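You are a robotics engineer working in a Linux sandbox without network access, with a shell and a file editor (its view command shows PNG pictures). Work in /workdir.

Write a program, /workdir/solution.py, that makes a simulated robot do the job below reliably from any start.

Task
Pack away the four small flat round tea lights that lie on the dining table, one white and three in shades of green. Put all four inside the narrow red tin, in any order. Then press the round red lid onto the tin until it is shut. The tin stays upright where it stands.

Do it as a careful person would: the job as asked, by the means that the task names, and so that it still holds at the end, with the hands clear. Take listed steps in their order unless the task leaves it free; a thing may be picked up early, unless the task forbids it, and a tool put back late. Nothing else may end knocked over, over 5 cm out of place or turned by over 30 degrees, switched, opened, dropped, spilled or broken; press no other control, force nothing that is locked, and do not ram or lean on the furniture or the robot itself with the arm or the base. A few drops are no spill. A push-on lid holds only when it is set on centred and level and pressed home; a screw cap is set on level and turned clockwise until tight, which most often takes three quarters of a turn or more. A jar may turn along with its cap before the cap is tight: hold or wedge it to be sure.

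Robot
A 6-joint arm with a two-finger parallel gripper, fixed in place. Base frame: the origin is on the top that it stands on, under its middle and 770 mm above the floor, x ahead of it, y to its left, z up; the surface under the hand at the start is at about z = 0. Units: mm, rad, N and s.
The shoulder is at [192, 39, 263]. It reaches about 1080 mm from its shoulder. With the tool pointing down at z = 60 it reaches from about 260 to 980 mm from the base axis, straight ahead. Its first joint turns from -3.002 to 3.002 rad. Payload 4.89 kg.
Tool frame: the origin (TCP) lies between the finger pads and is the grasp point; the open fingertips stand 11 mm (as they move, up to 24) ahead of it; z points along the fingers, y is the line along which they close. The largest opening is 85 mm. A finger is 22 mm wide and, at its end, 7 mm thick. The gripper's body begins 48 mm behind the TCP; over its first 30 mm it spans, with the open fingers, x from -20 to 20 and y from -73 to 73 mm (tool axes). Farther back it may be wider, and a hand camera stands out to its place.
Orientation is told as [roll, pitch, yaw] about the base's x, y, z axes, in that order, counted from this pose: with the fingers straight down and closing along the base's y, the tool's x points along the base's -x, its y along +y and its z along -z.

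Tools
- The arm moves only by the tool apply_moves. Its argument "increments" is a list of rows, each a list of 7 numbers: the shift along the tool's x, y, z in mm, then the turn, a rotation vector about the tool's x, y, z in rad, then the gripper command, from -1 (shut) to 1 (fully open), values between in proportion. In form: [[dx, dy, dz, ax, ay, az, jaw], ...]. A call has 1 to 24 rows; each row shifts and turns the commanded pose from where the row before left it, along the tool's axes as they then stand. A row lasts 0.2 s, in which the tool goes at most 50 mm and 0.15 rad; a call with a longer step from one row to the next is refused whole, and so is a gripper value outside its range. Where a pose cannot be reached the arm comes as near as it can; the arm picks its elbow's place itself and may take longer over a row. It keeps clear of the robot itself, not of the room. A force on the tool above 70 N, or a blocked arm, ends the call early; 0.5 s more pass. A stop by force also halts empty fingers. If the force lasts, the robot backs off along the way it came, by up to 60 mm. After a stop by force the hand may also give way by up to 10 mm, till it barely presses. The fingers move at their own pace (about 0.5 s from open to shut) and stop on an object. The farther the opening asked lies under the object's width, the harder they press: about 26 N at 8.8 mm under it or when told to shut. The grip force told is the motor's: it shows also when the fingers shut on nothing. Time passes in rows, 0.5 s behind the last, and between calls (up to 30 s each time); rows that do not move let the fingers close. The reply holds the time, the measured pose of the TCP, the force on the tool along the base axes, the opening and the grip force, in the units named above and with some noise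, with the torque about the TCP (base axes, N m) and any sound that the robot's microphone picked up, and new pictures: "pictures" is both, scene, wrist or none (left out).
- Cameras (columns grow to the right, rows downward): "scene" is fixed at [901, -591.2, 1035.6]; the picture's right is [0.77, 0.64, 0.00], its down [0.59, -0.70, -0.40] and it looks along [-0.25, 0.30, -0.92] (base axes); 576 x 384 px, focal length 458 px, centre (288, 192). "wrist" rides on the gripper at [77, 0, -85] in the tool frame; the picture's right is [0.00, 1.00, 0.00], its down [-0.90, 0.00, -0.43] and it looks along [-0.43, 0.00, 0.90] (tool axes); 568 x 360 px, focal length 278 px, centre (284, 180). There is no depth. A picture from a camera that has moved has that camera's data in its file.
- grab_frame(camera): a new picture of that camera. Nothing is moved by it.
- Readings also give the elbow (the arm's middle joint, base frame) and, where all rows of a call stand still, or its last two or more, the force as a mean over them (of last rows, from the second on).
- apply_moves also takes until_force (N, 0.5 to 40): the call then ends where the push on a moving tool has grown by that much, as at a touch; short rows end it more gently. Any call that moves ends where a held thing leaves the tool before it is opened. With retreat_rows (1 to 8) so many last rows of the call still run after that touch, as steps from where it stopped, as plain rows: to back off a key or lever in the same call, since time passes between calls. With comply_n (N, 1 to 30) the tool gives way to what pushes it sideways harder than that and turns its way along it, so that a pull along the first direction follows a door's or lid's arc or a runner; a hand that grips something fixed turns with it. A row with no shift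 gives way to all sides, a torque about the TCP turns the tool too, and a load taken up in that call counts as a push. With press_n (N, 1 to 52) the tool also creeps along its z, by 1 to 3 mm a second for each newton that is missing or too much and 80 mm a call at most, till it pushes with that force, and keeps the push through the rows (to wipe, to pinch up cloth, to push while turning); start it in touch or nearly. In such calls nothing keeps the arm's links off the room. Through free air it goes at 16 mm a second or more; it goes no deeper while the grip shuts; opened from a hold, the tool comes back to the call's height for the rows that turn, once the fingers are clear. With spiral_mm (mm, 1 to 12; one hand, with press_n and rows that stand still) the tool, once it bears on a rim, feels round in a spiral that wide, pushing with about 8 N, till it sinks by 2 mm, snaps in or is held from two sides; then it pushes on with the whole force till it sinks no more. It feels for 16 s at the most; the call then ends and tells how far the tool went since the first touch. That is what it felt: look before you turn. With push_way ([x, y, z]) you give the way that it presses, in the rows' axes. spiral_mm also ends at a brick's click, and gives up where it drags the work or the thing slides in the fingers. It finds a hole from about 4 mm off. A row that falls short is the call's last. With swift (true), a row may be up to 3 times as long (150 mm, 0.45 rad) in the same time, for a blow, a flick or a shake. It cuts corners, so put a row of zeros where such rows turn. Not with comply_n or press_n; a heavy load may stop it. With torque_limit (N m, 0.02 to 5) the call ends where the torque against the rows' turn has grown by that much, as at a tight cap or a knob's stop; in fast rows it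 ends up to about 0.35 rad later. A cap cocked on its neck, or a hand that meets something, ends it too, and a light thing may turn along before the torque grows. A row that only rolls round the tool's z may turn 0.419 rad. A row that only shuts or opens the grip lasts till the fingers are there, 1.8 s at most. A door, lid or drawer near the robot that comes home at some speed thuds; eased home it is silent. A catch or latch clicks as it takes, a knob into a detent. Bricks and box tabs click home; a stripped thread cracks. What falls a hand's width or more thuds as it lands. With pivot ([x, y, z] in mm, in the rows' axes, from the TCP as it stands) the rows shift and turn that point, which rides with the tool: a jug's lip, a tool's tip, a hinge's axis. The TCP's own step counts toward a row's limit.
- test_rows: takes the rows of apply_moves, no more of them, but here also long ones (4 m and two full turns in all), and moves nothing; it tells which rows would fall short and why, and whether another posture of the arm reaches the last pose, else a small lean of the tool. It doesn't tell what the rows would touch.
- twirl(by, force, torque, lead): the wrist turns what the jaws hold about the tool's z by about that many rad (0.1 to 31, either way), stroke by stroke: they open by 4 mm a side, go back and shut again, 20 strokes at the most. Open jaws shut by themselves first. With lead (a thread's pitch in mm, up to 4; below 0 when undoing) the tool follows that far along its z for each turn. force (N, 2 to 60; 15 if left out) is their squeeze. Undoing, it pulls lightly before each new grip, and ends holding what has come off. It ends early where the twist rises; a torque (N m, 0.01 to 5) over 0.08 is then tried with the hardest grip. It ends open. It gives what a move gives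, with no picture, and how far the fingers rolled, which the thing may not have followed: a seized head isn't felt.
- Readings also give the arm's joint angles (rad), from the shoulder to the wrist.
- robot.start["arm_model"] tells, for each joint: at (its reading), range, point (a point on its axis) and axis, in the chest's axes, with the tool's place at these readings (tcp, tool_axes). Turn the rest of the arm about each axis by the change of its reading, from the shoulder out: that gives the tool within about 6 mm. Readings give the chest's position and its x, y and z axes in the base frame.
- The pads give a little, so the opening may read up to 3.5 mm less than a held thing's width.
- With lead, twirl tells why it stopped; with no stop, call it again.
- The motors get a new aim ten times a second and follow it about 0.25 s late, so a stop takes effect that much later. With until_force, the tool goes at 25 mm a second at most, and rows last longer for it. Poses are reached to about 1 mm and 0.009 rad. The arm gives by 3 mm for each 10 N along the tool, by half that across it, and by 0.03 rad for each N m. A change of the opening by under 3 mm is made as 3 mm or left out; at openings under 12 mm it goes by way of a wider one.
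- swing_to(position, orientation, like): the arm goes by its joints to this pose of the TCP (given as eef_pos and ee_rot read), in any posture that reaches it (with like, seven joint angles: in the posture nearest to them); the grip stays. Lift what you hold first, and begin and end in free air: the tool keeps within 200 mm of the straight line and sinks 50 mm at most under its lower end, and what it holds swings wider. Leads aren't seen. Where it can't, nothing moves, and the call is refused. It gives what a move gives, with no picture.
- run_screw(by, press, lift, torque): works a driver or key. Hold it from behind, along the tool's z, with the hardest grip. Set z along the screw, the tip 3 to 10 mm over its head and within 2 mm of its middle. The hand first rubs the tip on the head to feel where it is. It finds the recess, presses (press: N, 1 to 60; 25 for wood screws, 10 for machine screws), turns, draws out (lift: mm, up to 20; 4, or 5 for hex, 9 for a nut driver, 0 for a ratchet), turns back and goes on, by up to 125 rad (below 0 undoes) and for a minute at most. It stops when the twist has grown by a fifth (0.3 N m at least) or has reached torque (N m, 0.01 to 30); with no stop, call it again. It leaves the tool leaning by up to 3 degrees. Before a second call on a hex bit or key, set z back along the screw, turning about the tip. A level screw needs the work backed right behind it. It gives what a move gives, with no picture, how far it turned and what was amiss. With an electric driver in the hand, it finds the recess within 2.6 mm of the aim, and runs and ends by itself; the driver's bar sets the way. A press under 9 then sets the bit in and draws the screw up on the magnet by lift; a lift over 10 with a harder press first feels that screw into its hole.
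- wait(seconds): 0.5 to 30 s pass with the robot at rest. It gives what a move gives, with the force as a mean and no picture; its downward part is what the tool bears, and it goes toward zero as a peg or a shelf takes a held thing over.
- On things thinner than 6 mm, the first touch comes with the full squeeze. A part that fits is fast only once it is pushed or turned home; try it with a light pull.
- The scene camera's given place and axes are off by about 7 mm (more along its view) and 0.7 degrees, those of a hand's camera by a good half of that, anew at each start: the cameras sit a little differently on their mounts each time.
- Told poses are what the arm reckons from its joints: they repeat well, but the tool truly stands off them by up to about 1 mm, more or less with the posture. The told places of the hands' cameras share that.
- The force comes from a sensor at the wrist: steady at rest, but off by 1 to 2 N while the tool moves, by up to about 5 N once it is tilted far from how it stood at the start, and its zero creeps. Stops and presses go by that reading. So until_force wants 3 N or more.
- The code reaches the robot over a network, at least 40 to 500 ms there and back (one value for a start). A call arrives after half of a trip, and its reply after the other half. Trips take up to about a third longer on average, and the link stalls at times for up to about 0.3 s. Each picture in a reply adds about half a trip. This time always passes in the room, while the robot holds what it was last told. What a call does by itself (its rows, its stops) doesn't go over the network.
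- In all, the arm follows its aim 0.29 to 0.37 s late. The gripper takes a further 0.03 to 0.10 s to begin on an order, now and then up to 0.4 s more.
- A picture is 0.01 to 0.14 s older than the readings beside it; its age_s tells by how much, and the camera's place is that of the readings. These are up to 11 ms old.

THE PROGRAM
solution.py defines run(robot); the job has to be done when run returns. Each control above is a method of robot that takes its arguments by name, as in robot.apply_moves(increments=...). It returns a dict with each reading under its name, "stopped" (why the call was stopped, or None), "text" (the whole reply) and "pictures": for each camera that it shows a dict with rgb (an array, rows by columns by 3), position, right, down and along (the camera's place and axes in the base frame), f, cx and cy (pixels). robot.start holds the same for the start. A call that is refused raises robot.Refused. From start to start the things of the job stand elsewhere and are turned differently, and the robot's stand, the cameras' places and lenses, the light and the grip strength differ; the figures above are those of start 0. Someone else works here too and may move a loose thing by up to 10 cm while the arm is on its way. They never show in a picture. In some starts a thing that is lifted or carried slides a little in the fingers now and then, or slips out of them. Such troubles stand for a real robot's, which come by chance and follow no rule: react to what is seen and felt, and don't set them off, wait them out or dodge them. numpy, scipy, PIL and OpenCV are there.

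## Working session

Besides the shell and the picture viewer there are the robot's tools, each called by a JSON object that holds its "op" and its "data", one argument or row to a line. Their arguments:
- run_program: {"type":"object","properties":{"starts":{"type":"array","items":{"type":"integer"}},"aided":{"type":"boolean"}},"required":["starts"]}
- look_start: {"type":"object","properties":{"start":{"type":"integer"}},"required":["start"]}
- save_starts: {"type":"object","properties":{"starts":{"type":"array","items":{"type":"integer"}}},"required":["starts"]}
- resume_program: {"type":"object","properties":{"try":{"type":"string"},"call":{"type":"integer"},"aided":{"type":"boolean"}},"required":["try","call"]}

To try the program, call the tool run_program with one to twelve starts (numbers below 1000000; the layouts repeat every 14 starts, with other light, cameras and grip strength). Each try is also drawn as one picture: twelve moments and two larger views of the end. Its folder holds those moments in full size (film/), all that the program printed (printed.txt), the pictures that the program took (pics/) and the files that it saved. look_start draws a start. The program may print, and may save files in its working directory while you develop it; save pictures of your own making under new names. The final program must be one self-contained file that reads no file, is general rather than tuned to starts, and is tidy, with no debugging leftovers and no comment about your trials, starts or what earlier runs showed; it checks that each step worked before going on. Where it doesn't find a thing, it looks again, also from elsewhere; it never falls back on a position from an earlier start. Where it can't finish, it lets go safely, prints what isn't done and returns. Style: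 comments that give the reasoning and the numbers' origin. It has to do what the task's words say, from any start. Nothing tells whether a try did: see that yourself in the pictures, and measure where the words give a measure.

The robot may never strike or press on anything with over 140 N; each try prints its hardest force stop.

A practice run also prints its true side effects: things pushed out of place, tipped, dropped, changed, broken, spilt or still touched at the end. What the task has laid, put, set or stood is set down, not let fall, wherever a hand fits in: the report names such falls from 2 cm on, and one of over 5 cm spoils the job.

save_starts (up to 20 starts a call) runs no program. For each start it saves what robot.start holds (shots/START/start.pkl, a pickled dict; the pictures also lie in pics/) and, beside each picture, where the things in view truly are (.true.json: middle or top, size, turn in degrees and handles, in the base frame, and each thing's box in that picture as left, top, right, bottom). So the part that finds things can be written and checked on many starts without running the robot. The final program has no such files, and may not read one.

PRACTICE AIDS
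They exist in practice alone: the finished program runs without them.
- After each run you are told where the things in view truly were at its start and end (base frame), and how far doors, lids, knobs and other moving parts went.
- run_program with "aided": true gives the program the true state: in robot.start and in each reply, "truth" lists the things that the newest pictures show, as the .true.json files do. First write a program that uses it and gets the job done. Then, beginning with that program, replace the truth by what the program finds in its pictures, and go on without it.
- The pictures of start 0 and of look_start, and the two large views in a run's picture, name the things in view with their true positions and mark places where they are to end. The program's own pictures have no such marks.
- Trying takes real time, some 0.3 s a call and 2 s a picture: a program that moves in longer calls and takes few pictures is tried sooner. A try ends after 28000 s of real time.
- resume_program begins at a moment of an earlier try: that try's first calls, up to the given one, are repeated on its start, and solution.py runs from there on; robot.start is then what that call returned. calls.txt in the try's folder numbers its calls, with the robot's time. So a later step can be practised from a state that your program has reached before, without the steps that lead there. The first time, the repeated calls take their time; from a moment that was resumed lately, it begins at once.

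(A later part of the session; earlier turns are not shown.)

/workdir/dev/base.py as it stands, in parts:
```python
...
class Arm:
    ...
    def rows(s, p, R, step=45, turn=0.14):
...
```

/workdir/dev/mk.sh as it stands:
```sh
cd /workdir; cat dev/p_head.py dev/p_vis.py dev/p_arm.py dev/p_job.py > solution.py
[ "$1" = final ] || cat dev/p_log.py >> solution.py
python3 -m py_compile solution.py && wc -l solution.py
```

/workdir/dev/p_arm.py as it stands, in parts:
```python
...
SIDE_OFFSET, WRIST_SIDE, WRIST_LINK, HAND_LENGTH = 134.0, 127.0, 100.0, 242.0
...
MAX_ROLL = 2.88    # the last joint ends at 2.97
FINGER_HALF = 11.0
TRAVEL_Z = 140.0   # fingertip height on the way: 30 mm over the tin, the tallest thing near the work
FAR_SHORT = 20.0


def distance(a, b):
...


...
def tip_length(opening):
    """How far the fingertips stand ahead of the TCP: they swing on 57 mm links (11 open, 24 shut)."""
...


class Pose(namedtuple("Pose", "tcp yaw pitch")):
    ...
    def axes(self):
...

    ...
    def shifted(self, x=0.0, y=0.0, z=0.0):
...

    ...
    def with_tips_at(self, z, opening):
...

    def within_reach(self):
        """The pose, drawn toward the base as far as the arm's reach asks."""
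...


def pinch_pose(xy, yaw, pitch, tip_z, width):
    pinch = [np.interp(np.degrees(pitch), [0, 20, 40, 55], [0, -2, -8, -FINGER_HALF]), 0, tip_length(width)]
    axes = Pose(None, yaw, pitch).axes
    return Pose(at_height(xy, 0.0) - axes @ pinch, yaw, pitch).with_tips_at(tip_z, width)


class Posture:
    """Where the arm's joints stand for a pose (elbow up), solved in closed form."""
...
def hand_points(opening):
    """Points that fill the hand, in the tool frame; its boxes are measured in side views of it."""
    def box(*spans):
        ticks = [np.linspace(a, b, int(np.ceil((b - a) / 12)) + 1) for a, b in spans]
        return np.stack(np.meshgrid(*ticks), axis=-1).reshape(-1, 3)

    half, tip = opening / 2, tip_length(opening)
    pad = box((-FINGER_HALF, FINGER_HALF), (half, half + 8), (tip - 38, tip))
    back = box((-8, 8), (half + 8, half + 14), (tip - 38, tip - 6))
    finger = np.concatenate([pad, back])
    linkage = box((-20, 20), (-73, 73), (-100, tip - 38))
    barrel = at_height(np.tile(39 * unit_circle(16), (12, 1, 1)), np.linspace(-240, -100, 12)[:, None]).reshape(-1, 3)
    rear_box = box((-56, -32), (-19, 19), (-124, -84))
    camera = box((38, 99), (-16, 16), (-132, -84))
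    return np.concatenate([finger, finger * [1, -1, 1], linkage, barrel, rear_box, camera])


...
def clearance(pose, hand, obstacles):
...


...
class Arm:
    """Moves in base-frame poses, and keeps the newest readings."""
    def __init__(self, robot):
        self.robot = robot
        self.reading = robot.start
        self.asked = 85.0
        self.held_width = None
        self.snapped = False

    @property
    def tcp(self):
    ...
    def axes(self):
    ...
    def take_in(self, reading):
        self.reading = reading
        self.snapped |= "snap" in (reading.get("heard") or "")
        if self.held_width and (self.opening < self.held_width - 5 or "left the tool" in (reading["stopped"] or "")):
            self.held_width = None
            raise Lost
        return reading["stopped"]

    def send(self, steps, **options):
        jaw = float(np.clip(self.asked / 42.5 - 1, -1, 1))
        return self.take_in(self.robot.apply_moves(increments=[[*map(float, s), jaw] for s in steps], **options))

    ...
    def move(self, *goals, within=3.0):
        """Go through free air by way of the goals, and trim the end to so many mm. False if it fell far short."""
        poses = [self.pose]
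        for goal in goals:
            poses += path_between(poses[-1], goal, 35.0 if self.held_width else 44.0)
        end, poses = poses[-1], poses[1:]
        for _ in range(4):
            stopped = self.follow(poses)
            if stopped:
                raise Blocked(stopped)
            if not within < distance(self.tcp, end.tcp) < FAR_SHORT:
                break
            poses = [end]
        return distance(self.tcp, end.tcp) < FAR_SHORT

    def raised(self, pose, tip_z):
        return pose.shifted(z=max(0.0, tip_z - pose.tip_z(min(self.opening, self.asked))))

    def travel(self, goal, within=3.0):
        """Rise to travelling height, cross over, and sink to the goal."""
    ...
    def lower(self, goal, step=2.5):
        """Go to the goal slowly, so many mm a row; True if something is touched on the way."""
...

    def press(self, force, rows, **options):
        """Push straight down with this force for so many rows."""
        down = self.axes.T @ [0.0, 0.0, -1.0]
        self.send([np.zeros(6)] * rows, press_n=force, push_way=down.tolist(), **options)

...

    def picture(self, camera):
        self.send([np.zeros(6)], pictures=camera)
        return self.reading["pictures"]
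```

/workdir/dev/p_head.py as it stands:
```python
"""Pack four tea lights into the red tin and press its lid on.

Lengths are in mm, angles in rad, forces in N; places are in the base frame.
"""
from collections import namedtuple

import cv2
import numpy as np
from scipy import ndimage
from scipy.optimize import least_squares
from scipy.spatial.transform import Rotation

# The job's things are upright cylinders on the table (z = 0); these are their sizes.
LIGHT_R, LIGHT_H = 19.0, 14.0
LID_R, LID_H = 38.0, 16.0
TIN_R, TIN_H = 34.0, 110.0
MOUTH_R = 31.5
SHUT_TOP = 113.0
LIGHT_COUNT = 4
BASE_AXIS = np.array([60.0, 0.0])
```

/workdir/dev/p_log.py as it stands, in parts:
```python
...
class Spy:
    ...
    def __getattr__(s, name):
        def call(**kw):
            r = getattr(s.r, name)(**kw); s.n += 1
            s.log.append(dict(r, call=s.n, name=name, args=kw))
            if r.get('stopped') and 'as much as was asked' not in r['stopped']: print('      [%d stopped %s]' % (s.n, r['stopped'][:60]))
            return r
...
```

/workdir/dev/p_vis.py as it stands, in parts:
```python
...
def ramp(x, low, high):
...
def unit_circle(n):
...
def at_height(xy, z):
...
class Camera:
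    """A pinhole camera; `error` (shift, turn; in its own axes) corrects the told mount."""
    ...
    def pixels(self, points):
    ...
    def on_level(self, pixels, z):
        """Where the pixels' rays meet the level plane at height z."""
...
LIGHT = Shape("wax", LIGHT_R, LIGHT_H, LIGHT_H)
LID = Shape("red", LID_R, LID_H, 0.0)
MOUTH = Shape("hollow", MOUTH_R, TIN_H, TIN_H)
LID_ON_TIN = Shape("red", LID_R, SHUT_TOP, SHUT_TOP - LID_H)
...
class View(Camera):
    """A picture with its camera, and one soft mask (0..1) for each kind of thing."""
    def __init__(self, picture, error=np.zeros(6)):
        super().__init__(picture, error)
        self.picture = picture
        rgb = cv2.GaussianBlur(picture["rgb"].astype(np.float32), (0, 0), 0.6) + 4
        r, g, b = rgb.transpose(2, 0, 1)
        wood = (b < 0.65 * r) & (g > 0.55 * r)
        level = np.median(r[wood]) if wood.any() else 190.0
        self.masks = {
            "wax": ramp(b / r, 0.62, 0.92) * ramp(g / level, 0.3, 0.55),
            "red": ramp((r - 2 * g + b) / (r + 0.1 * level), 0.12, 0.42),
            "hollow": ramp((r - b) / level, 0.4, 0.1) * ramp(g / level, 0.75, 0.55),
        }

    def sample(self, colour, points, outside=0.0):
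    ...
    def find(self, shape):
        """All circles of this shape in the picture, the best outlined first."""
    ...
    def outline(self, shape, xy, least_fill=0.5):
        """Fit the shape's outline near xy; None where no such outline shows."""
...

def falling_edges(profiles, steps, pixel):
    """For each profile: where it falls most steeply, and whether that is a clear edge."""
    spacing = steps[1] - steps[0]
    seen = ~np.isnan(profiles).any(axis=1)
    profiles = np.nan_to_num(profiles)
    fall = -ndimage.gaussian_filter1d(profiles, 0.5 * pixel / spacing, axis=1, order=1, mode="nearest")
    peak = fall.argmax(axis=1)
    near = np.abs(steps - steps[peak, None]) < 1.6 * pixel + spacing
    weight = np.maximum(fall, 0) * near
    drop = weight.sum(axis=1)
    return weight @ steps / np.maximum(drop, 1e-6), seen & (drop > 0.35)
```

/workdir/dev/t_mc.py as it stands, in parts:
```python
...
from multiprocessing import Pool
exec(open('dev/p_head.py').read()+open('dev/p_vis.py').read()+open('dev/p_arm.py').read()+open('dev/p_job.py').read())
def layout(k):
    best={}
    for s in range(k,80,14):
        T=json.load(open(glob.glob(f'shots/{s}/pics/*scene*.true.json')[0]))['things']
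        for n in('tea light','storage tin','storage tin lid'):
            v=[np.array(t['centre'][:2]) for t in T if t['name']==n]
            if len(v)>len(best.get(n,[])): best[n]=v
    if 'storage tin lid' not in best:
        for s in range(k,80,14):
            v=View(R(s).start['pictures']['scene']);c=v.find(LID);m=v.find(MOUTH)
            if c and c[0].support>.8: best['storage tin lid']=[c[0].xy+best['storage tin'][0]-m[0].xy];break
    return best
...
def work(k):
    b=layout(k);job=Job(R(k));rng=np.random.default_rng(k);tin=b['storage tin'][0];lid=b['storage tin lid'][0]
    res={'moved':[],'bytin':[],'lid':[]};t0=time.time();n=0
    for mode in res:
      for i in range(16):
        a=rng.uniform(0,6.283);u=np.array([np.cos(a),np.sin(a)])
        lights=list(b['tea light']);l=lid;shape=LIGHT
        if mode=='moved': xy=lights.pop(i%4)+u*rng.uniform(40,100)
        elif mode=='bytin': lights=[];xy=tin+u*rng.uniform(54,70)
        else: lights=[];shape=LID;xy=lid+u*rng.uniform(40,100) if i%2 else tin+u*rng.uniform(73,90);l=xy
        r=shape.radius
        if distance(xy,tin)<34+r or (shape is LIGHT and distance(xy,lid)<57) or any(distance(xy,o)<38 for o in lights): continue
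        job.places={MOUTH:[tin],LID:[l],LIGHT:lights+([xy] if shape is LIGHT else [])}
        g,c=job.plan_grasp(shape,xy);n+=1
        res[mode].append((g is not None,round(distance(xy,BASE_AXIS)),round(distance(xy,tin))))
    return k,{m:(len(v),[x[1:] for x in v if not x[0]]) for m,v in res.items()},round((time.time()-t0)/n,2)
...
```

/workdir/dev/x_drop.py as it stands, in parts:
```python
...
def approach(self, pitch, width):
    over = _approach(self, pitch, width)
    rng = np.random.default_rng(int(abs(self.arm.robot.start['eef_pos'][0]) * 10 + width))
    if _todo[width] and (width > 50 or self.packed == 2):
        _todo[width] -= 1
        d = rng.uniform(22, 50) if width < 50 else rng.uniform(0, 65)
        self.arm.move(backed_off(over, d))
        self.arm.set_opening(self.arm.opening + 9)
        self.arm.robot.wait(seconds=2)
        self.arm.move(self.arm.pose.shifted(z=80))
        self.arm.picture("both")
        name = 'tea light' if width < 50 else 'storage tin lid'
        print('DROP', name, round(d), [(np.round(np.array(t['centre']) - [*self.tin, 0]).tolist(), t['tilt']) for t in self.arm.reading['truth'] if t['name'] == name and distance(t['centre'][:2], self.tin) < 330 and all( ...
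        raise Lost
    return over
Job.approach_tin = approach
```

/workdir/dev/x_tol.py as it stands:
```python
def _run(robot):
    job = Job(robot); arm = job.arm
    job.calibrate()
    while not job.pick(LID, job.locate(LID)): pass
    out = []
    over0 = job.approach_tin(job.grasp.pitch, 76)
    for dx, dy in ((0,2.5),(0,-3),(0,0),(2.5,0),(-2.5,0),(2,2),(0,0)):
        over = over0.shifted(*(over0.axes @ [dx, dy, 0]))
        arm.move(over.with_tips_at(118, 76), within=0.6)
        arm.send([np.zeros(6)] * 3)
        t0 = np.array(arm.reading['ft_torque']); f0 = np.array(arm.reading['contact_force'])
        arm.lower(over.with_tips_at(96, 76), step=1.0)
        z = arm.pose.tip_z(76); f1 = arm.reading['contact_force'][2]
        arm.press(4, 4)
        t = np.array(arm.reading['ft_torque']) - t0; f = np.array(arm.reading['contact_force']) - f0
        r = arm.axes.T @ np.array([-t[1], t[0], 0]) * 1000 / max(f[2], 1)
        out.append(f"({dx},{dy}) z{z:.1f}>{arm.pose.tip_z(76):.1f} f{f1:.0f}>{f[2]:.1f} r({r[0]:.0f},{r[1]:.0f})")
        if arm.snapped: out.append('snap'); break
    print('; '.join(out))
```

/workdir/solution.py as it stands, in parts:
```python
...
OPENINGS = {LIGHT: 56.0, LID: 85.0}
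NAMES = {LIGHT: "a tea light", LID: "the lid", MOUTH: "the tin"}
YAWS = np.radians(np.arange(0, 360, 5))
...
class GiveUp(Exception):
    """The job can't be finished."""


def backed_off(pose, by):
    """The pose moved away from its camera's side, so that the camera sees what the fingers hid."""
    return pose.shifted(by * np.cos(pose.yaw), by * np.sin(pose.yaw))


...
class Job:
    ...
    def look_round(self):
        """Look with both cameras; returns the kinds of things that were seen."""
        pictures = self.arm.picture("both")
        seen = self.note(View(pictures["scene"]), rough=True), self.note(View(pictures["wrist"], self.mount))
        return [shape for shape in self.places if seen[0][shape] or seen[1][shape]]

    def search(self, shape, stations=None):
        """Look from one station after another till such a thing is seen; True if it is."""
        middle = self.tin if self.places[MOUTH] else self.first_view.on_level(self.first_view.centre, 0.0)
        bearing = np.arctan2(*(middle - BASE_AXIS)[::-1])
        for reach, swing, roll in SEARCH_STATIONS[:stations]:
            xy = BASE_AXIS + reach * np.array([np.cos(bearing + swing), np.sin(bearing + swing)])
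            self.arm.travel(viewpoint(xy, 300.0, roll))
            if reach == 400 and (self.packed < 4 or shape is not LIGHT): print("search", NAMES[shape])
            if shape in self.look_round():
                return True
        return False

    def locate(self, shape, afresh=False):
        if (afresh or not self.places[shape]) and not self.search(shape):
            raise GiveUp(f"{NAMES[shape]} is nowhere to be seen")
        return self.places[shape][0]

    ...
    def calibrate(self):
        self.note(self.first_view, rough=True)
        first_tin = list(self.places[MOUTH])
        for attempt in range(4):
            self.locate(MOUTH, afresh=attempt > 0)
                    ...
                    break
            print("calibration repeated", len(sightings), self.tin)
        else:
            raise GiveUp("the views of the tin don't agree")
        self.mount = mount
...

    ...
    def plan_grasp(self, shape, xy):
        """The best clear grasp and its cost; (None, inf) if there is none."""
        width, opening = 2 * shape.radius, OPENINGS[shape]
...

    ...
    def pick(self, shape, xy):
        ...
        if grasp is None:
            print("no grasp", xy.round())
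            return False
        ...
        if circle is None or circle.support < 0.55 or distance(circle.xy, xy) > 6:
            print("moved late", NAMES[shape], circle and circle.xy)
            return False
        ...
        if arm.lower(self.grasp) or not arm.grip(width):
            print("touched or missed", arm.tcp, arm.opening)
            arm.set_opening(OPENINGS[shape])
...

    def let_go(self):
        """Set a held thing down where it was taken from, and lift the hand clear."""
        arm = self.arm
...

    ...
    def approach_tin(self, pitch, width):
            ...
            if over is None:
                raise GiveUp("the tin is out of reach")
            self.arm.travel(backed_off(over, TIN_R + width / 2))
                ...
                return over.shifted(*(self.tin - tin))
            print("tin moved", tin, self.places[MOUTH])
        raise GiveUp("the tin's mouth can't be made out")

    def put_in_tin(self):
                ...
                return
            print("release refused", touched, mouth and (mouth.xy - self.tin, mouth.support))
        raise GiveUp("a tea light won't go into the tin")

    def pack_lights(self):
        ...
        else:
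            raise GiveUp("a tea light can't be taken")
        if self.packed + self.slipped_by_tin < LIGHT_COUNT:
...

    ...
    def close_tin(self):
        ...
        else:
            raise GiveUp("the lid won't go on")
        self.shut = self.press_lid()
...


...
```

```bash
cd /workdir && cp dev/p_job.py dev/p_job_v2.py && python3 - <<'E'
p='dev/p_vis.py';s=open(p).read()
s=s.replace('''            "hollow": ramp((r - b) / level, 0.4, 0.1) * ramp(g / level, 0.75, 0.55),
''','''            "hollow": ramp((r - b) / level, 0.4, 0.1) * ramp(g / level, 0.75, 0.55),
            "brightness": r / level,
''')
s=s.replace('''

def falling_edges(''','''
    def shows_inside_of_lid(self, xy):
        radii = np.arange(0.0, 34.0, 2.0)
        spokes = self.sample("brightness", at_height(xy + unit_circle(72)[:, None] * radii[:, None], LID_H))
        return np.median(spokes[:, radii >= 20].min(axis=1)) < 0.8 * np.median(spokes[:, radii < 14])


def falling_edges(''')
s+='''

def find_stray_light(views, tin):
    cell = 3.0
    grid = tin + cell * np.stack(np.mgrid[-190:191, -190:191], axis=-1)
    from_tin = np.linalg.norm(grid - tin, axis=-1)
    away = cell * np.hypot(*np.mgrid[-13:14, -13:14])
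    spot, ring = np.exp(-0.5 * (away / 8) ** 2), (away >= 28) & (away <= 38)
    kernel = spot / spot.sum() - 4 * ring / ring.sum()
    best, stray = 0.45, None
    for z in (14, 22, 30, 38, TIN_H + LIGHT_H):
        scores = [cv2.filter2D(view.sample("wax", at_height(grid, z)), -1, kernel) for view in views]
        possible = from_tin < TIN_R + 10 if z > TIN_H else from_tin > TIN_R + 7
        agreed = np.sort(scores, axis=0)[-3] * possible
        if agreed.max() > best:
            best, stray = agreed.max(), at_height(grid[agreed == agreed.max()][0], z)
    return stray
'''
open(p,'w').write(s)

p='dev/p_arm.py';s=open(p).read()
s=s.replace('''    pinch = [np.interp(np.degrees(pitch), [0, 20, 40, 55], [0, -2, -8, -FINGER_HALF]), 0, tip_length(width)]
''','''    toward_corner = np.sign(pitch) * np.interp(np.degrees(abs(pitch)), [0, 20, 40, 55], [0, 2, 8, FINGER_HALF])
    pinch = [-toward_corner, 0, tip_length(width)]
''')
s=s.replace('''    return np.concatenate([finger, finger * [1, -1, 1], linkage, barrel, rear_box, camera])''','''    line_of_sight = np.linspace([77, 0, -85], [0, 0, 0], 12)
    return np.concatenate([finger, finger * [1, -1, 1], linkage, barrel, rear_box, camera, line_of_sight])''')
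s=s.replace('''        self.held_width = None
        self.snapped = False
''','''        self.holding = False
        self.snapped = False
''')
s=s.replace('''        if self.held_width and (self.opening < self.held_width - 5 or "left the tool" in (reading["stopped"] or "")):
            self.held_width = None
''','''        if self.holding and (self.opening < EMPTY or "left the tool" in (reading["stopped"] or "")):
            self.holding = False
''')
s=s.replace("35.0 if self.held_width else 44.0","35.0 if self.holding else 44.0")
s=s.replace("FAR_SHORT = 20.0\n","FAR_SHORT = 20.0\nEMPTY = 8.0\n")
s=s.replace("pose.tip_z(min(self.opening, self.asked))","pose.tip_z(self.opening if self.holding else min(self.opening, self.asked))")
a=s.index('    def press(self');b=s.index('    def picture(self')
s=s[:a]+'''    def press(self, force, rows):
        """Push straight down with this force for so many rows."""
        down = self.axes.T @ [0.0, 0.0, -1.0]
        self.send([np.zeros(6)] * rows, press_n=force, push_way=down.tolist())

    def set_opening(self, opening):
        self.asked, self.holding = min(opening, FULLY_OPEN), False
        self.send([np.zeros(6)])

    def grip(self):
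        """Shut the fingers; True if they stop on something."""
        self.set_opening(0.0)
        self.holding = self.opening > EMPTY
        return self.holding

'''+s[b:]
s=s.replace("self.asked = 85.0","self.asked = FULLY_OPEN").replace("self.asked / 42.5 - 1","2 * self.asked / FULLY_OPEN - 1")
s=s.replace("FINGER_HALF = 11.0\n","FINGER_HALF = 11.0\nFULLY_OPEN = 85.0\n")
open(p,'w').write(s)
E
cat > dev/p_job.py <<'E'


# ---------------------------------------------------------------- knowing where things are

SURE = 0.8
SAME_PLACE = 25.0
NAMES = {LIGHT: "a tea light", LID: "the lid", MOUTH: "the tin"}
CALIBRATION_VIEWS = ((200, 0.0, 0), (140, -1.6, 0), (140, 0.0, -10), (140, 1.6, 0), (170, 2.7, 45))
SEARCH_STATIONS = ((400, 0.0, 0.0), (680, 0.0, 0.0), (680, 0.4, 0.0), (830, 0.25, 1.6), (830, 0.0, 2.8),
                   (830, -0.25, -1.6), (680, -0.4, 0.0))


class GiveUp(Exception):
    """The job can't be finished."""


def backed_off(pose, by):
    """The pose moved away from its camera's side, so that the camera sees what the fingers hid."""
    return pose.shifted(by * np.cos(pose.yaw), by * np.sin(pose.yaw))


def viewpoint(xy, tip_z, roll, back=0.0):
    out = xy - BASE_AXIS
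    yaw = np.arctan2(out[1], out[0]) - np.arcsin(SIDE_OFFSET / np.linalg.norm(out)) - roll
    return backed_off(pinch_pose(xy, yaw, 0.0, tip_z, FULLY_OPEN), back).within_reach()


def fit_mount(sightings):
    def misfit(p):
        rims = [Camera(picture, p[:6]).on_level(c.pixels, c.heights) for picture, c in sightings]
        off = np.linalg.norm(np.concatenate(rims) - p[6:8], axis=1) - p[8]
        return np.concatenate([off, p[:3] / 4.0, p[3:6] / 0.007, [(p[8] - MOUTH_R) / 0.7]])

    fit = least_squares(misfit, [*np.zeros(6), *sightings[0][1].xy, MOUTH_R], x_scale=[1] * 3 + [0.005] * 3 + [1] * 3)
    return fit.x[:6], fit.x[6:8], np.sqrt(np.mean(fit.fun[:-7] ** 2))


class Table:
    """Where the tin, the lid and the loose tea lights were last seen, and the ways to look for them."""

    def __init__(self, arm):
        self.arm = arm
        self.first_view = View(arm.reading["pictures"]["scene"])
        self.mount = np.zeros(6)
        self.scene_shift = np.zeros(2)
        self.places = {MOUTH: [], LID: [], LIGHT: []}
        self.search_views = []

    @property
    def tin(self):
        return self.places[MOUTH][0]

    def obstacles(self, target, xy):
        return np.array([[*place, TIN_R if shape is MOUTH else shape.radius, shape.top]
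                         for shape, known in self.places.items() for place in known
                         if shape is not target or distance(place, xy) > SAME_PLACE])

    def note(self, view, rough=False):
        seen = {}
        for shape, known in self.places.items():
            seen[shape] = [c.xy + rough * self.scene_shift for c in view.find(shape) if c.support >= SURE]
            if shape is LIGHT and self.places[MOUTH]:
                seen[shape] = [xy for xy in seen[shape] if not self.seen_through_mouth(view, xy)]
            for xy in seen[shape][:LIGHT_COUNT if shape is LIGHT else 1]:
                others = [old for old in known if distance(old, xy) > SAME_PLACE]
                if len(others) == len(known) or not (rough or shape is MOUTH):
                    known[:] = [*others, xy] if shape is LIGHT else [xy]
        return seen

    def seen_through_mouth(self, view, xy):
        return distance(view.on_level(view.pixels(at_height(xy, LIGHT_H)), TIN_H), self.tin) < MOUTH_R

    def forget(self, shape, xy):
        self.places[shape] = [old for old in self.places[shape] if distance(old, xy) > SAME_PLACE]

    def wrist_view(self):
        return View(self.arm.picture("wrist")["wrist"], self.mount)

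    def look_round(self):
        """Look with both cameras; returns the kinds of things that were seen."""
        pictures = self.arm.picture("both")
        self.search_views.append(View(pictures["wrist"], self.mount))
        seen = self.note(View(pictures["scene"]), rough=True), self.note(self.search_views[-1])
        return [shape for shape in self.places if seen[0][shape] or seen[1][shape]]

    def search(self, shape, stations=SEARCH_STATIONS):
        """Look from one station after another till such a thing is seen; True if it is."""
        middle = self.tin if self.places[MOUTH] else self.first_view.on_level(self.first_view.centre, 0.0)
        bearing = np.arctan2(*(middle - BASE_AXIS)[::-1])
        self.search_views = []
        if len(stations) > 1: print("search", NAMES.get(shape))
        for reach, swing, roll in stations:
            xy = BASE_AXIS + reach * np.array([np.cos(bearing + swing), np.sin(bearing + swing)])
            self.arm.travel(viewpoint(xy, 300.0, roll))
            if shape in self.look_round():
                return True
        return False

    def locate(self, shape, afresh=False):
        if (afresh or not self.places[shape]) and not self.search(shape):
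            raise GiveUp(f"{NAMES[shape]} is nowhere to be seen")
        return self.places[shape][0]

    def sight_mouth(self, view):
        for circle in view.find(MOUTH):
            if circle.support >= (0.45 if distance(circle.xy, self.tin) < 15 else SURE):
                self.places[MOUTH] = [circle.xy]
                return circle
        return None

    def calibrate(self):
        self.note(self.first_view, rough=True)
        first_tin = list(self.places[MOUTH])
        for attempt in range(4):
            self.locate(MOUTH, afresh=attempt > 0)
            sightings = []
            for tip_z, roll, back in CALIBRATION_VIEWS:
                self.arm.travel(viewpoint(self.tin, tip_z, roll, back))
                view = self.wrist_view()
                mouth = self.sight_mouth(view)
                if mouth:
                    sightings.append((view.picture, mouth))
            if len(sightings) >= 4:
                mount, tin, misfit = fit_mount(sightings)
                if misfit < 0.6:
                    break
            print("calibration repeated", len(sightings), self.tin)
        else:
            raise GiveUp("the views of the tin don't agree")
        self.mount = mount
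        if first_tin and distance(tin, first_tin[0]) < 45:
            self.scene_shift = tin - first_tin[0]
        self.places = {MOUTH: [], LID: [], LIGHT: []}
        self.note(self.first_view, rough=True)
        self.places[MOUTH] = [tin]


# ---------------------------------------------------------------- the job

GRIP_TIP_Z = 2.5
LOW_LOOK = 32.0
OPENINGS = {LIGHT: 56.0, LID: FULLY_OPEN}
YAWS = np.radians(np.arange(0, 360, 5))
PITCHES = np.radians(sorted(range(-20, 60, 5), key=abs))
SEATED_TIP_Z = 104.0
SEATED_TOP = 117.0


class Job:
    def __init__(self, robot):
        self.arm = Arm(robot)
        self.table = Table(self.arm)
        self.grasp = None
        self.packed = 0

    # ---- choosing poses

    def plan_over_tin(self, pitches, width):
        roll_now = Posture(self.arm.pose).roll
        for pitch in pitches:
            poses = [pinch_pose(self.table.tin, yaw, pitch, TRAVEL_Z, width) for yaw in YAWS]
            for over in sorted(poses, key=lambda pose: abs(Posture(pose).roll - roll_now)):
                if all(Posture(pose).reachable for pose in (over, backed_off(over, TIN_R + width / 2))):
                    return over
        return None

    def plan_grasp(self, shape, xy, floor=0.0, pitches=PITCHES):
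        """The best clear grasp and its cost; (None, inf) if there is none."""
        width, opening = 2 * shape.radius, OPENINGS[shape]
        hand, obstacles = hand_points(opening), self.table.obstacles(shape, xy)
        roll_now = Posture(self.arm.pose).roll
        best, least = None, np.inf
        for pitch in pitches:
            lean = abs(np.degrees(pitch))
            if lean > least or not self.plan_over_tin([pitch], width):
                continue
            for yaw in YAWS:
                pose = pinch_pose(xy, yaw, pitch, floor + GRIP_TIP_Z, width)
                posture = Posture(pose)
                cost = lean + abs(posture.roll - roll_now)
                if cost < least and posture.reachable and Posture(pose.with_tips_at(TRAVEL_Z, opening)).reachable:
                    room = clearance(pose, hand, obstacles)
                    cost += 3 * max(0, 12 - room) + 0.3 * max(0, 30 - room)
                    if room > 2 and cost < least:
                        best, least = pose, cost
        return best, least

    # ---- taking and setting down

    def hover_over(self, shape, xy):
        """Look at the thing from above. Returns its place and the view; no place if it has gone."""
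        for _ in range(3):
            grasp, _ = self.plan_grasp(shape, xy)
            self.arm.asked = OPENINGS[shape]
            self.arm.travel(grasp.with_tips_at(TRAVEL_Z, 2 * shape.radius) if grasp else viewpoint(xy, 200.0, 0.0))
            view = self.table.wrist_view()
            self.table.forget(shape, xy)
            near = [place for place in self.table.note(view)[shape] if distance(place, xy) < SAME_PLACE]
            if not near:
                return None, view
            moved, xy = distance(near[0], xy), near[0]
            if moved < 10:
                break
        return xy, view

    def pick(self, shape, xy, pitches=PITCHES):
        """Take the thing that lies flat on the table at xy; True if it is held."""
        width = 2 * shape.radius
        grasp, _ = self.plan_grasp(shape, xy, pitches=pitches)
        if grasp is None:
            print("no grasp", xy.round())
            return False
        self.arm.travel(grasp.shifted(z=LOW_LOOK))
        circle = self.table.wrist_view().outline(shape, xy)
        if circle is None or circle.support < 0.55 or distance(circle.xy, xy) > 6:
            print("moved late", circle and (circle.xy - xy, circle.support))
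            return False
        self.grasp = grasp.shifted(*(circle.xy - xy))
        return self.take(shape, self.grasp, width)

    def take(self, shape, grasp, width=None):
        """Sink round the thing and shut; True if it is held, at this width if one is given."""
        arm = self.arm
        arm.move(grasp.shifted(z=LOW_LOOK - 4), within=1.0)
        if not arm.lower(grasp) and arm.grip() and abs(arm.opening - (width or arm.opening)) < 4:
            self.table.forget(shape, grasp.tcp[:2])
            return True
        print("touched or missed", arm.tcp, arm.opening)
        arm.set_opening(OPENINGS[shape])
        return False

    def let_go(self):
        """Set a held thing down where it was taken from, and lift the hand clear."""
        arm = self.arm
        if arm.holding:
            with suppress(Lost):
                arm.travel(self.grasp.shifted(z=LOW_LOOK))
                arm.lower(self.grasp.shifted(z=-1))
            arm.set_opening(arm.opening + 15)
        arm.move(arm.raised(arm.pose, 200.0))

    def after_slip(self, shape):
        print("SLIP", NAMES[shape], round(distance(self.arm.tcp[:2], self.table.tin)))
        self.arm.set_opening(OPENINGS[shape])
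        self.let_go()
        self.table.look_round()

    # ---- at the tin

    def inspect_tin(self, pitches=PITCHES, width=0.0):
        """Measure the tin from above, with a held thing this wide clear of its rim.

        Returns the lid's place if it lies on the tin, else None.
        """
        table = self.table
        for _ in range(4):
            tin = table.tin
            self.arm.travel(backed_off(self.over_tin(pitches, width), TIN_R + width / 2))
            view = table.wrist_view()
            lids = [c.xy for c in view.find(LID_ON_TIN) if c.support > 0.5 and distance(c.xy, tin) < TIN_R]
            if lids and not self.arm.holding:
                return lids[0]
            if not table.sight_mouth(view):
                table.locate(MOUTH, afresh=True)
            elif distance(table.tin, tin) < 10:
                return None
            print("tin moved", tin, table.tin)
        raise GiveUp("the tin's mouth can't be made out")

    def over_tin(self, pitches, width):
        over = self.plan_over_tin(pitches, width)
        if over is None:
            raise GiveUp("the tin is out of reach")
        return over

    # ---- the tea lights

    def put_in_tin(self):
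        arm, table, width, pitches = self.arm, self.table, 2 * LIGHT_R, [self.grasp.pitch]
        for attempt in range(3):
            over = self.over_tin(pitches, width)
            arm.travel(over.with_tips_at(130, width), within=2.0)
            mouth = table.wrist_view().outline(MOUTH, table.tin, least_fill=0.0)
            in_place = attempt > 0 or (mouth and distance(mouth.xy, table.tin) < 5)
            if in_place and not arm.lower(over.with_tips_at(TIN_H + 1.5, width)):
                arm.set_opening(max(arm.opening, width) + 6)
                self.packed += 1
                return
            print("release refused", mouth and (mouth.xy - table.tin, mouth.support))
            self.inspect_tin(pitches, width)
        raise GiveUp("a tea light won't go into the tin")

    def pick_flat_light(self):
        xy = min(self.table.places[LIGHT], key=lambda place: self.plan_grasp(LIGHT, place)[1])
        xy, _ = self.hover_over(LIGHT, xy)
        return xy is not None and self.pick(LIGHT, xy)

    def pick_stray_light(self, stray):
        xy, on_lid = stray[:2], any(distance(stray[:2], lid) < LID_R for lid in self.table.places[LID])
        floor = TIN_H if stray[2] > TIN_H else LID_H * on_lid
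        self.grasp, _ = self.plan_grasp(LIGHT, xy, floor)
        print("stray", stray.round(), floor, self.grasp is not None)
        if self.grasp is None:
            return False
        self.arm.asked = OPENINGS[LIGHT]
        self.arm.travel(self.grasp.shifted(z=LOW_LOOK + 10))
        return self.take(LIGHT, self.grasp)

    def pack_lights(self):
        table, failures, slips_by_tin = self.table, 0, 0
        for _ in range(25):
            all_in = self.packed >= LIGHT_COUNT
            try:
                if failures < 3 and (table.places[LIGHT] or table.search(LIGHT, SEARCH_STATIONS[:1 if all_in else None])):
                    held = self.pick_flat_light()
                elif all_in:
                    return
                else:
                    if failures >= 3:
                        table.search(None)
                    stray = find_stray_light(table.search_views, table.tin)
                    if stray is None:
                        break
                    held = self.pick_stray_light(stray)
                failures = 0 if held else failures % 3 + 1
                if held:
                    self.put_in_tin()
            except Lost:
                slips_by_tin += distance(self.arm.tcp[:2], table.tin) < 150
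                self.after_slip(LIGHT)
        else:
            raise GiveUp("a tea light can't be taken")
        if table.places[LIGHT] or self.packed + slips_by_tin < LIGHT_COUNT:
            raise GiveUp("a tea light can't be found or taken")
        print("A tea light slipped over the tin and is not on the table, so it is taken to be inside.")
        self.packed = LIGHT_COUNT

    # ---- the lid

    def seat_lid(self):
        """Lower the held lid over the rim and let go of it there; set it down again if it won't sink."""
        arm, width = self.arm, 2 * LID_R
        over = self.over_tin([self.grasp.pitch], width)
        arm.travel(over.with_tips_at(125, width), within=0.6)
        for _ in range(5):
            unloaded = np.array(arm.reading["ft_torque"])
            if not arm.lower(over.with_tips_at(96, width), step=1.25):
                break
            print("lid", round(arm.pose.tip_z(width), 1), end=" ")
            if arm.snapped or arm.pose.tip_z(width) < SEATED_TIP_Z:
                arm.set_opening(FULLY_OPEN)
                return
            arm.press(4, rows=4)
            torque = arm.reading["ft_torque"] - unloaded
            to_contact = np.array([-torque[1], torque[0]])
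            over = over.shifted(*(1.3 * to_contact / max(np.linalg.norm(to_contact), 0.05)))
            arm.move(arm.pose.with_tips_at(125, width), over.with_tips_at(125, width), within=0.6)
        self.let_go()

    def press_lid(self, xy):
        """Press the lid that lies on the tin at xy; True once it has snapped shut."""
        arm, over = self.arm, self.over_tin(PITCHES, 0.0)
        over = over.shifted(*(xy - self.table.tin)) if distance(xy, self.table.tin) > 8 else over
        arm.set_opening(0.0)
        arm.travel(over.with_tips_at(TRAVEL_Z - 4, 0.0), within=1.5)
        if not arm.lower(over.with_tips_at(SHUT_TOP - 6, 0.0), step=1.25):
            return False
        print("top", round(arm.pose.tip_z(0.0), 1), arm.snapped, end=" ")
        if arm.pose.tip_z(0.0) > SEATED_TOP and not arm.snapped:
            self.take_lid_off(xy)
            return False
        for force in (25, 40):
            arm.press(force, rows=10)
            print("pressed", round(arm.pose.tip_z(0.0), 1), arm.snapped)
            if arm.snapped:
                return True
        raise GiveUp("the lid sits on the tin and was pressed, but no snap was heard")

    def take_lid_off(self, xy):
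        self.let_go()
        grasp, _ = self.plan_grasp(LID, xy, floor=TIN_H - 8, pitches=[self.grasp.pitch])
        print("take off", grasp is not None)
        if grasp:
            self.arm.asked = FULLY_OPEN
            self.arm.travel(grasp.shifted(z=LOW_LOOK + 10))
            self.take(LID, grasp)
            self.let_go()

    def turn_lid_over(self, xy):
        arm, width = self.arm, 2 * LID_R
        release, _ = self.plan_grasp(LID, xy, pitches=np.radians([-55]))
        print("turn over", release is not None)
        if release and self.pick(LID, xy, pitches=np.radians([60])):
            arm.move(arm.raised(arm.pose, 220.0), arm.raised(release, 220.0), release.shifted(z=60))
            arm.lower(release.shifted(z=20))
            arm.set_opening(FULLY_OPEN)
            arm.move(arm.raised(arm.pose, 220.0))
            self.table.places[LID] = [xy]

    def close_tin(self):
        self.table.places[LIGHT] = []
        for _ in range(12):
            try:
                on_tin = self.inspect_tin()
                if on_tin is not None:
                    if self.press_lid(on_tin):
                        return
                    continue
                xy, view = self.hover_over(LID, self.table.locate(LID))
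                if xy is None:
                    continue
                if view.shows_inside_of_lid(xy):
                    self.turn_lid_over(xy)
                elif self.pick(LID, xy):
                    self.seat_lid()
            except Lost:
                self.after_slip(LID)
        raise GiveUp("the lid won't go on")


def run(robot):
    job = Job(robot)
    try:
        job.table.calibrate()
        job.pack_lights()
        job.close_tin()
    except (GiveUp, Blocked, robot.Refused) as reason:
        print(f"Not done: {job.packed} of {LIGHT_COUNT} tea lights are in the tin, and it is not known to be shut: {reason}.")
    try:
        job.let_go()
    except (Blocked, robot.Refused) as reason:
        print(f"Not done: the hand could not be lifted clear: {reason}.")
E
sed -i 's/^from collections import namedtuple/from collections import namedtuple\nfrom contextlib import suppress/' dev/p_head.py
sed -i "s/            if r.get('stopped') and 'as much as was asked' not in r\['stopped'\]/            if r.get('stopped') and 'as much as was asked' not in r['stopped'] and 'left the tool' not in r['stopped']/" dev/p_log.py
sh dev/mk.sh; sed -i 's/job.places=/job.table.places=/' dev/t_mc.py; OMP_NUM_THREADS=1 python3 dev/t_mc.py | grep -v "'bytin': (1., \[\]), 'lid': (1., \[\])"
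```

```text
895 solution.py
(1, {'moved': (15, [(1090, 243), (1100, 262)]), 'bytin': (16, [(909, 62), (906, 67)]), 'lid': (16, [])}, 0.21)
(8, {'moved': (12, [(1068, 192)]), 'bytin': (15, [(926, 59), (932, 60), (902, 55), (933, 66), (929, 56), (937, 64)]), 'lid': (13, [(952, 83), (937, 80)])}, 0.25)
(13, {'moved': (16, [(1067, 216)]), 'bytin': (16, [(929, 64), (911, 58), (934, 63)]), 'lid': (16, [])}, 0.19)
```

{"op": "run_program", "data": {
  "starts": [40,42,43,45,46,49,50,51,52,54,55,56],
  "aided": true
}}

```text
start 40: the program ran to its end; ended at 253 s after 119 calls; force stops 0; side effects: none; picture: runs/018_start40/film.png
truly, at the start (base frame, mm): tea light middle [370.0, -607.0, 7.0], turned 19.0 degrees; storage tin middle [320.0, -514.0, 55.0], turned -117.0 degrees; tea light middle [442.0, -952.0, 7.0], turned -97.0 degrees; tea light middle [368.0, -972.0, 7.0], turned 174.0 degrees; tea light middle [200.0, -850.0, 7.0], turned 180.0 degrees; cocoa mug middle [545.0, -20.0, 43.0], turned 180.0 degrees; teaspoon middle [460.0, -40.0, 4.0], turned -90.0 degrees
truly, at the end (base frame, mm): storage tin middle [321.0, -517.0, 55.0], turned -116.0 degrees; storage tin lid middle [321.0, -517.0, 105.0], turned -176.0 degrees
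lid 108.1 lid 108.4 lid 108.0 lid 108.4 lid 117.7 search the lid
lid 101.0 top 113.2 False pressed 111.4 True

start 42: the program ran to its end; ended at 171 s after 85 calls; force stops 0; side effects: none; picture: runs/018_start42/film.png
truly, at the start (base frame, mm): tea light middle [1045.0, -301.0, 7.0], turned 15.0 degrees; storage tin middle [820.0, -187.0, 55.0], turned 104.0 degrees; tea light middle [763.0, -276.0, 7.0], turned 157.0 degrees; tea light middle [734.0, -345.0, 7.0], turned 91.0 degrees; tea light middle [813.0, -530.0, 7.0], turned -135.0 degrees; storage tin lid middle [707.0, -452.0, 8.0], turned -135.0 degrees
truly, at the end (base frame, mm): storage tin middle [821.0, -187.0, 55.0], turned 104.0 degrees; storage tin lid middle [821.0, -187.0, 105.0], turned -115.0 degrees
moved late None
lid 100.2 top 113.9 False pressed 112.0 True

start 43: the program ran to its end; ended at 174 s after 77 calls; force stops 0; side effects: none; picture: runs/018_start43/film.png
truly, at the start (base frame, mm): tea light middle [1015.0, 390.0, 7.0], turned 141.0 degrees; storage tin middle [836.0, 339.0, 55.0], turned -90.0 degrees; tea light middle [712.0, 430.0, 7.0], turned 117.0 degrees; tea light middle [845.0, 452.0, 7.0], turned 111.0 degrees; tea light middle [950.0, 200.0, 7.0], turned -90.0 degrees
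truly, at the end (base frame, mm): storage tin middle [837.0, 339.0, 55.0], turned -90.0 degrees; storage tin lid middle [837.0, 339.0, 105.0], turned -110.0 degrees; salt dish middle [1210.0, 300.0, 14.0], turned -90.0 degrees
lid 103.0 top 114.8 False pressed 112.7 True

start 45: the program ran to its end; ended at 184 s after 77 calls; force stops 0; side effects: none; picture: runs/018_start45/film.png
truly, at the start (base frame, mm): tea light middle [128.0, 853.0, 7.0], turned -78.0 degrees; storage tin middle [190.0, 689.0, 55.0], turned -139.0 degrees; tea light middle [214.0, 807.0, 7.0], turned 163.0 degrees; tea light middle [354.0, 884.0, 7.0], turned 150.0 degrees; tea light middle [389.0, 672.0, 7.0], turned -45.0 degrees
truly, at the end (base frame, mm): storage tin middle [190.0, 690.0, 55.0], turned -139.0 degrees; storage tin lid middle [190.0, 690.0, 105.0], turned -31.0 degrees; salt dish middle [502.0, 926.0, 14.0], turned -45.0 degrees
lid 101.1 top 113.4 False pressed 111.8 True

start 46: the program ran to its end; ended at 166 s after 78 calls; force stops 0; side effects: none; picture: runs/018_start46/film.png
truly, at the start (base frame, mm): tea light middle [758.0, -35.0, 7.0], turned -145.0 degrees; storage tin middle [796.0, -331.0, 55.0], turned -118.0 degrees; tea light middle [1000.0, -239.0, 7.0], turned -46.0 degrees; tea light middle [979.0, -418.0, 7.0], turned 159.0 degrees; tea light middle [743.0, -459.0, 7.0], turned -135.0 degrees; storage tin lid middle [636.0, -382.0, 8.0], turned -135.0 degrees
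truly, at the end (base frame, mm): storage tin middle [797.0, -331.0, 55.0], turned -118.0 degrees; storage tin lid middle [797.0, -331.0, 105.0], turned -125.0 degrees; salt dish middle [997.0, -573.0, 14.0], turned -135.0 degrees
lid 101.4 top 114.8 False pressed 112.8 True

start 49: the program ran to its end; ended at 190 s after 87 calls; force stops 0; side effects: none; picture: runs/018_start49/film.png
truly, at the start (base frame, mm): tea light middle [186.0, 581.0, 7.0], turned 101.0 degrees; storage tin middle [205.0, 764.0, 55.0], turned 81.0 degrees; tea light middle [214.0, 903.0, 7.0], turned -95.0 degrees; tea light middle [374.0, 813.0, 7.0], turned -9.0 degrees; tea light middle [389.0, 672.0, 7.0], turned -45.0 degrees; storage tin lid middle [311.0, 566.0, 8.0], turned -45.0 degrees
truly, at the end (base frame, mm): storage tin middle [205.0, 765.0, 55.0], turned 81.0 degrees; storage tin lid middle [205.0, 765.0, 105.0], turned -30.0 degrees; salt dish middle [502.0, 927.0, 14.0], turned -45.0 degrees
moved late None
search a tea light
lid 100.1 top 114.1 False pressed 112.2 True

start 50: the program ran to its end; ended at 183 s after 85 calls; force stops 0; side effects: none; picture: runs/018_start50/film.png
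truly, at the start (base frame, mm): tea light middle [830.0, 461.0, 7.0], turned 32.0 degrees; storage tin middle [906.0, 226.0, 55.0], turned 85.0 degrees; tea light middle [1092.0, 207.0, 7.0], turned -5.0 degrees; tea light middle [1028.0, 228.0, 7.0], turned -122.0 degrees; tea light middle [1050.0, 150.0, 7.0], turned -90.0 degrees; cocoa mug middle [220.0, 495.0, 43.0], turned -90.0 degrees; lid middle [100.0, 370.0, 98.0], turned 8.0 degrees; teaspoon middle [240.0, 410.0, 4.0], turned 0.0 degrees
truly, at the end (base frame, mm): storage tin middle [907.0, 226.0, 55.0], turned 85.0 degrees; storage tin lid middle [907.0, 226.0, 105.0], turned -65.0 degrees
moved late None
lid 100.2 top 113.7 False pressed 111.9 True

start 51: the program ran to its end; ended at 150 s after 77 calls; force stops 0; side effects: none; picture: runs/018_start51/film.png
truly, at the start (base frame, mm): tea light middle [758.0, 470.0, 7.0], turned 157.0 degrees; storage tin middle [818.0, 312.0, 55.0], turned 112.0 degrees; tea light middle [969.0, 456.0, 7.0], turned -35.0 degrees; tea light middle [847.0, 394.0, 7.0], turned -156.0 degrees; tea light middle [1000.0, 200.0, 7.0], turned -90.0 degrees
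truly, at the end (base frame, mm): storage tin middle [819.0, 312.0, 55.0], turned 112.0 degrees; storage tin lid middle [819.0, 312.0, 105.0], turned -80.0 degrees
lid 100.6 top 112.9 False pressed 111.1 True

start 52: the program ran to its end; ended at 206 s after 108 calls; force stops 0; side effects: none; picture: runs/018_start52/film.png
truly, at the start (base frame, mm): tea light middle [897.0, -295.0, 7.0], turned -63.0 degrees; storage tin middle [621.0, -49.0, 55.0], turned -135.0 degrees; tea light middle [846.0, -332.0, 7.0], turned -27.0 degrees; tea light middle [858.0, -112.0, 7.0], turned -69.0 degrees; tea light middle [672.0, -389.0, 7.0], turned -135.0 degrees; storage tin lid middle [566.0, -311.0, 8.0], turned -135.0 degrees
truly, at the end (base frame, mm): storage tin middle [622.0, -50.0, 55.0], turned -135.0 degrees; storage tin lid middle [622.0, -50.0, 105.0], turned -110.0 degrees
moved late None
SLIP a tea light 137
search the lid
search the lid
lid 100.8 top 113.5 False pressed 111.7 True

start 54: the program ran to its end; ended at 151 s after 79 calls; force stops 0; side effects: none; picture: runs/018_start54/film.png
truly, at the start (base frame, mm): tea light middle [370.0, -607.0, 7.0], turned 19.0 degrees; storage tin middle [320.0, -514.0, 55.0], turned -117.0 degrees; tea light middle [442.0, -952.0, 7.0], turned -97.0 degrees; tea light middle [368.0, -972.0, 7.0], turned 174.0 degrees; tea light middle [200.0, -850.0, 7.0], turned 180.0 degrees; storage tin lid middle [180.0, -720.0, 8.0], turned 180.0 degrees
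truly, at the end (base frame, mm): storage tin middle [320.0, -515.0, 55.0], turned -117.0 degrees; storage tin lid middle [320.0, -515.0, 105.0], turned -165.0 degrees
lid 101.6 top 113.4 False pressed 111.5 True

start 55: the program ran to its end; ended at 171 s after 78 calls; force stops 0; side effects: none; picture: runs/018_start55/film.png
truly, at the start (base frame, mm): tea light middle [200.0, 596.0, 7.0], turned -86.0 degrees; storage tin middle [219.0, 861.0, 55.0], turned 116.0 degrees; tea light middle [327.0, 851.0, 7.0], turned 115.0 degrees; tea light middle [360.0, 937.0, 7.0], turned 111.0 degrees; tea light middle [460.0, 742.0, 7.0], turned -45.0 degrees
truly, at the end (base frame, mm): storage tin middle [220.0, 862.0, 55.0], turned 116.0 degrees; storage tin lid middle [220.0, 862.0, 105.0], turned -70.0 degrees; salt dish middle [573.0, 997.0, 14.0], turned -45.0 degrees
lid 100.6 top 113.7 False pressed 111.9 True

start 56: the program ran to its end; ended at 173 s after 79 calls; force stops 0; side effects: none; picture: runs/018_start56/film.png
truly, at the start (base frame, mm): tea light middle [1045.0, -301.0, 7.0], turned 15.0 degrees; storage tin middle [820.0, -187.0, 55.0], turned 104.0 degrees; tea light middle [763.0, -276.0, 7.0], turned 157.0 degrees; tea light middle [734.0, -345.0, 7.0], turned 91.0 degrees; tea light middle [813.0, -530.0, 7.0], turned -135.0 degrees; lid middle [297.0, 297.0, 98.0], turned -37.0 degrees; cocoa mug middle [470.0, 301.0, 43.0], turned -135.0 degrees; teaspoon middle [424.0, 226.0, 4.0], turned -45.0 degrees; honey jar middle [297.0, 297.0, 51.0], turned -37.0 degrees; ink pad middle [283.0, 141.0, 6.0], turned -45.0 degrees; lid middle [184.0, 269.0, 98.0], turned -54.0 degrees
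truly, at the end (base frame, mm): storage tin middle [821.0, -188.0, 55.0], turned 104.0 degrees; storage tin lid middle [821.0, -188.0, 105.0], turned -115.0 degrees
lid 101.0 top 114.1 False pressed 112.2 True
```

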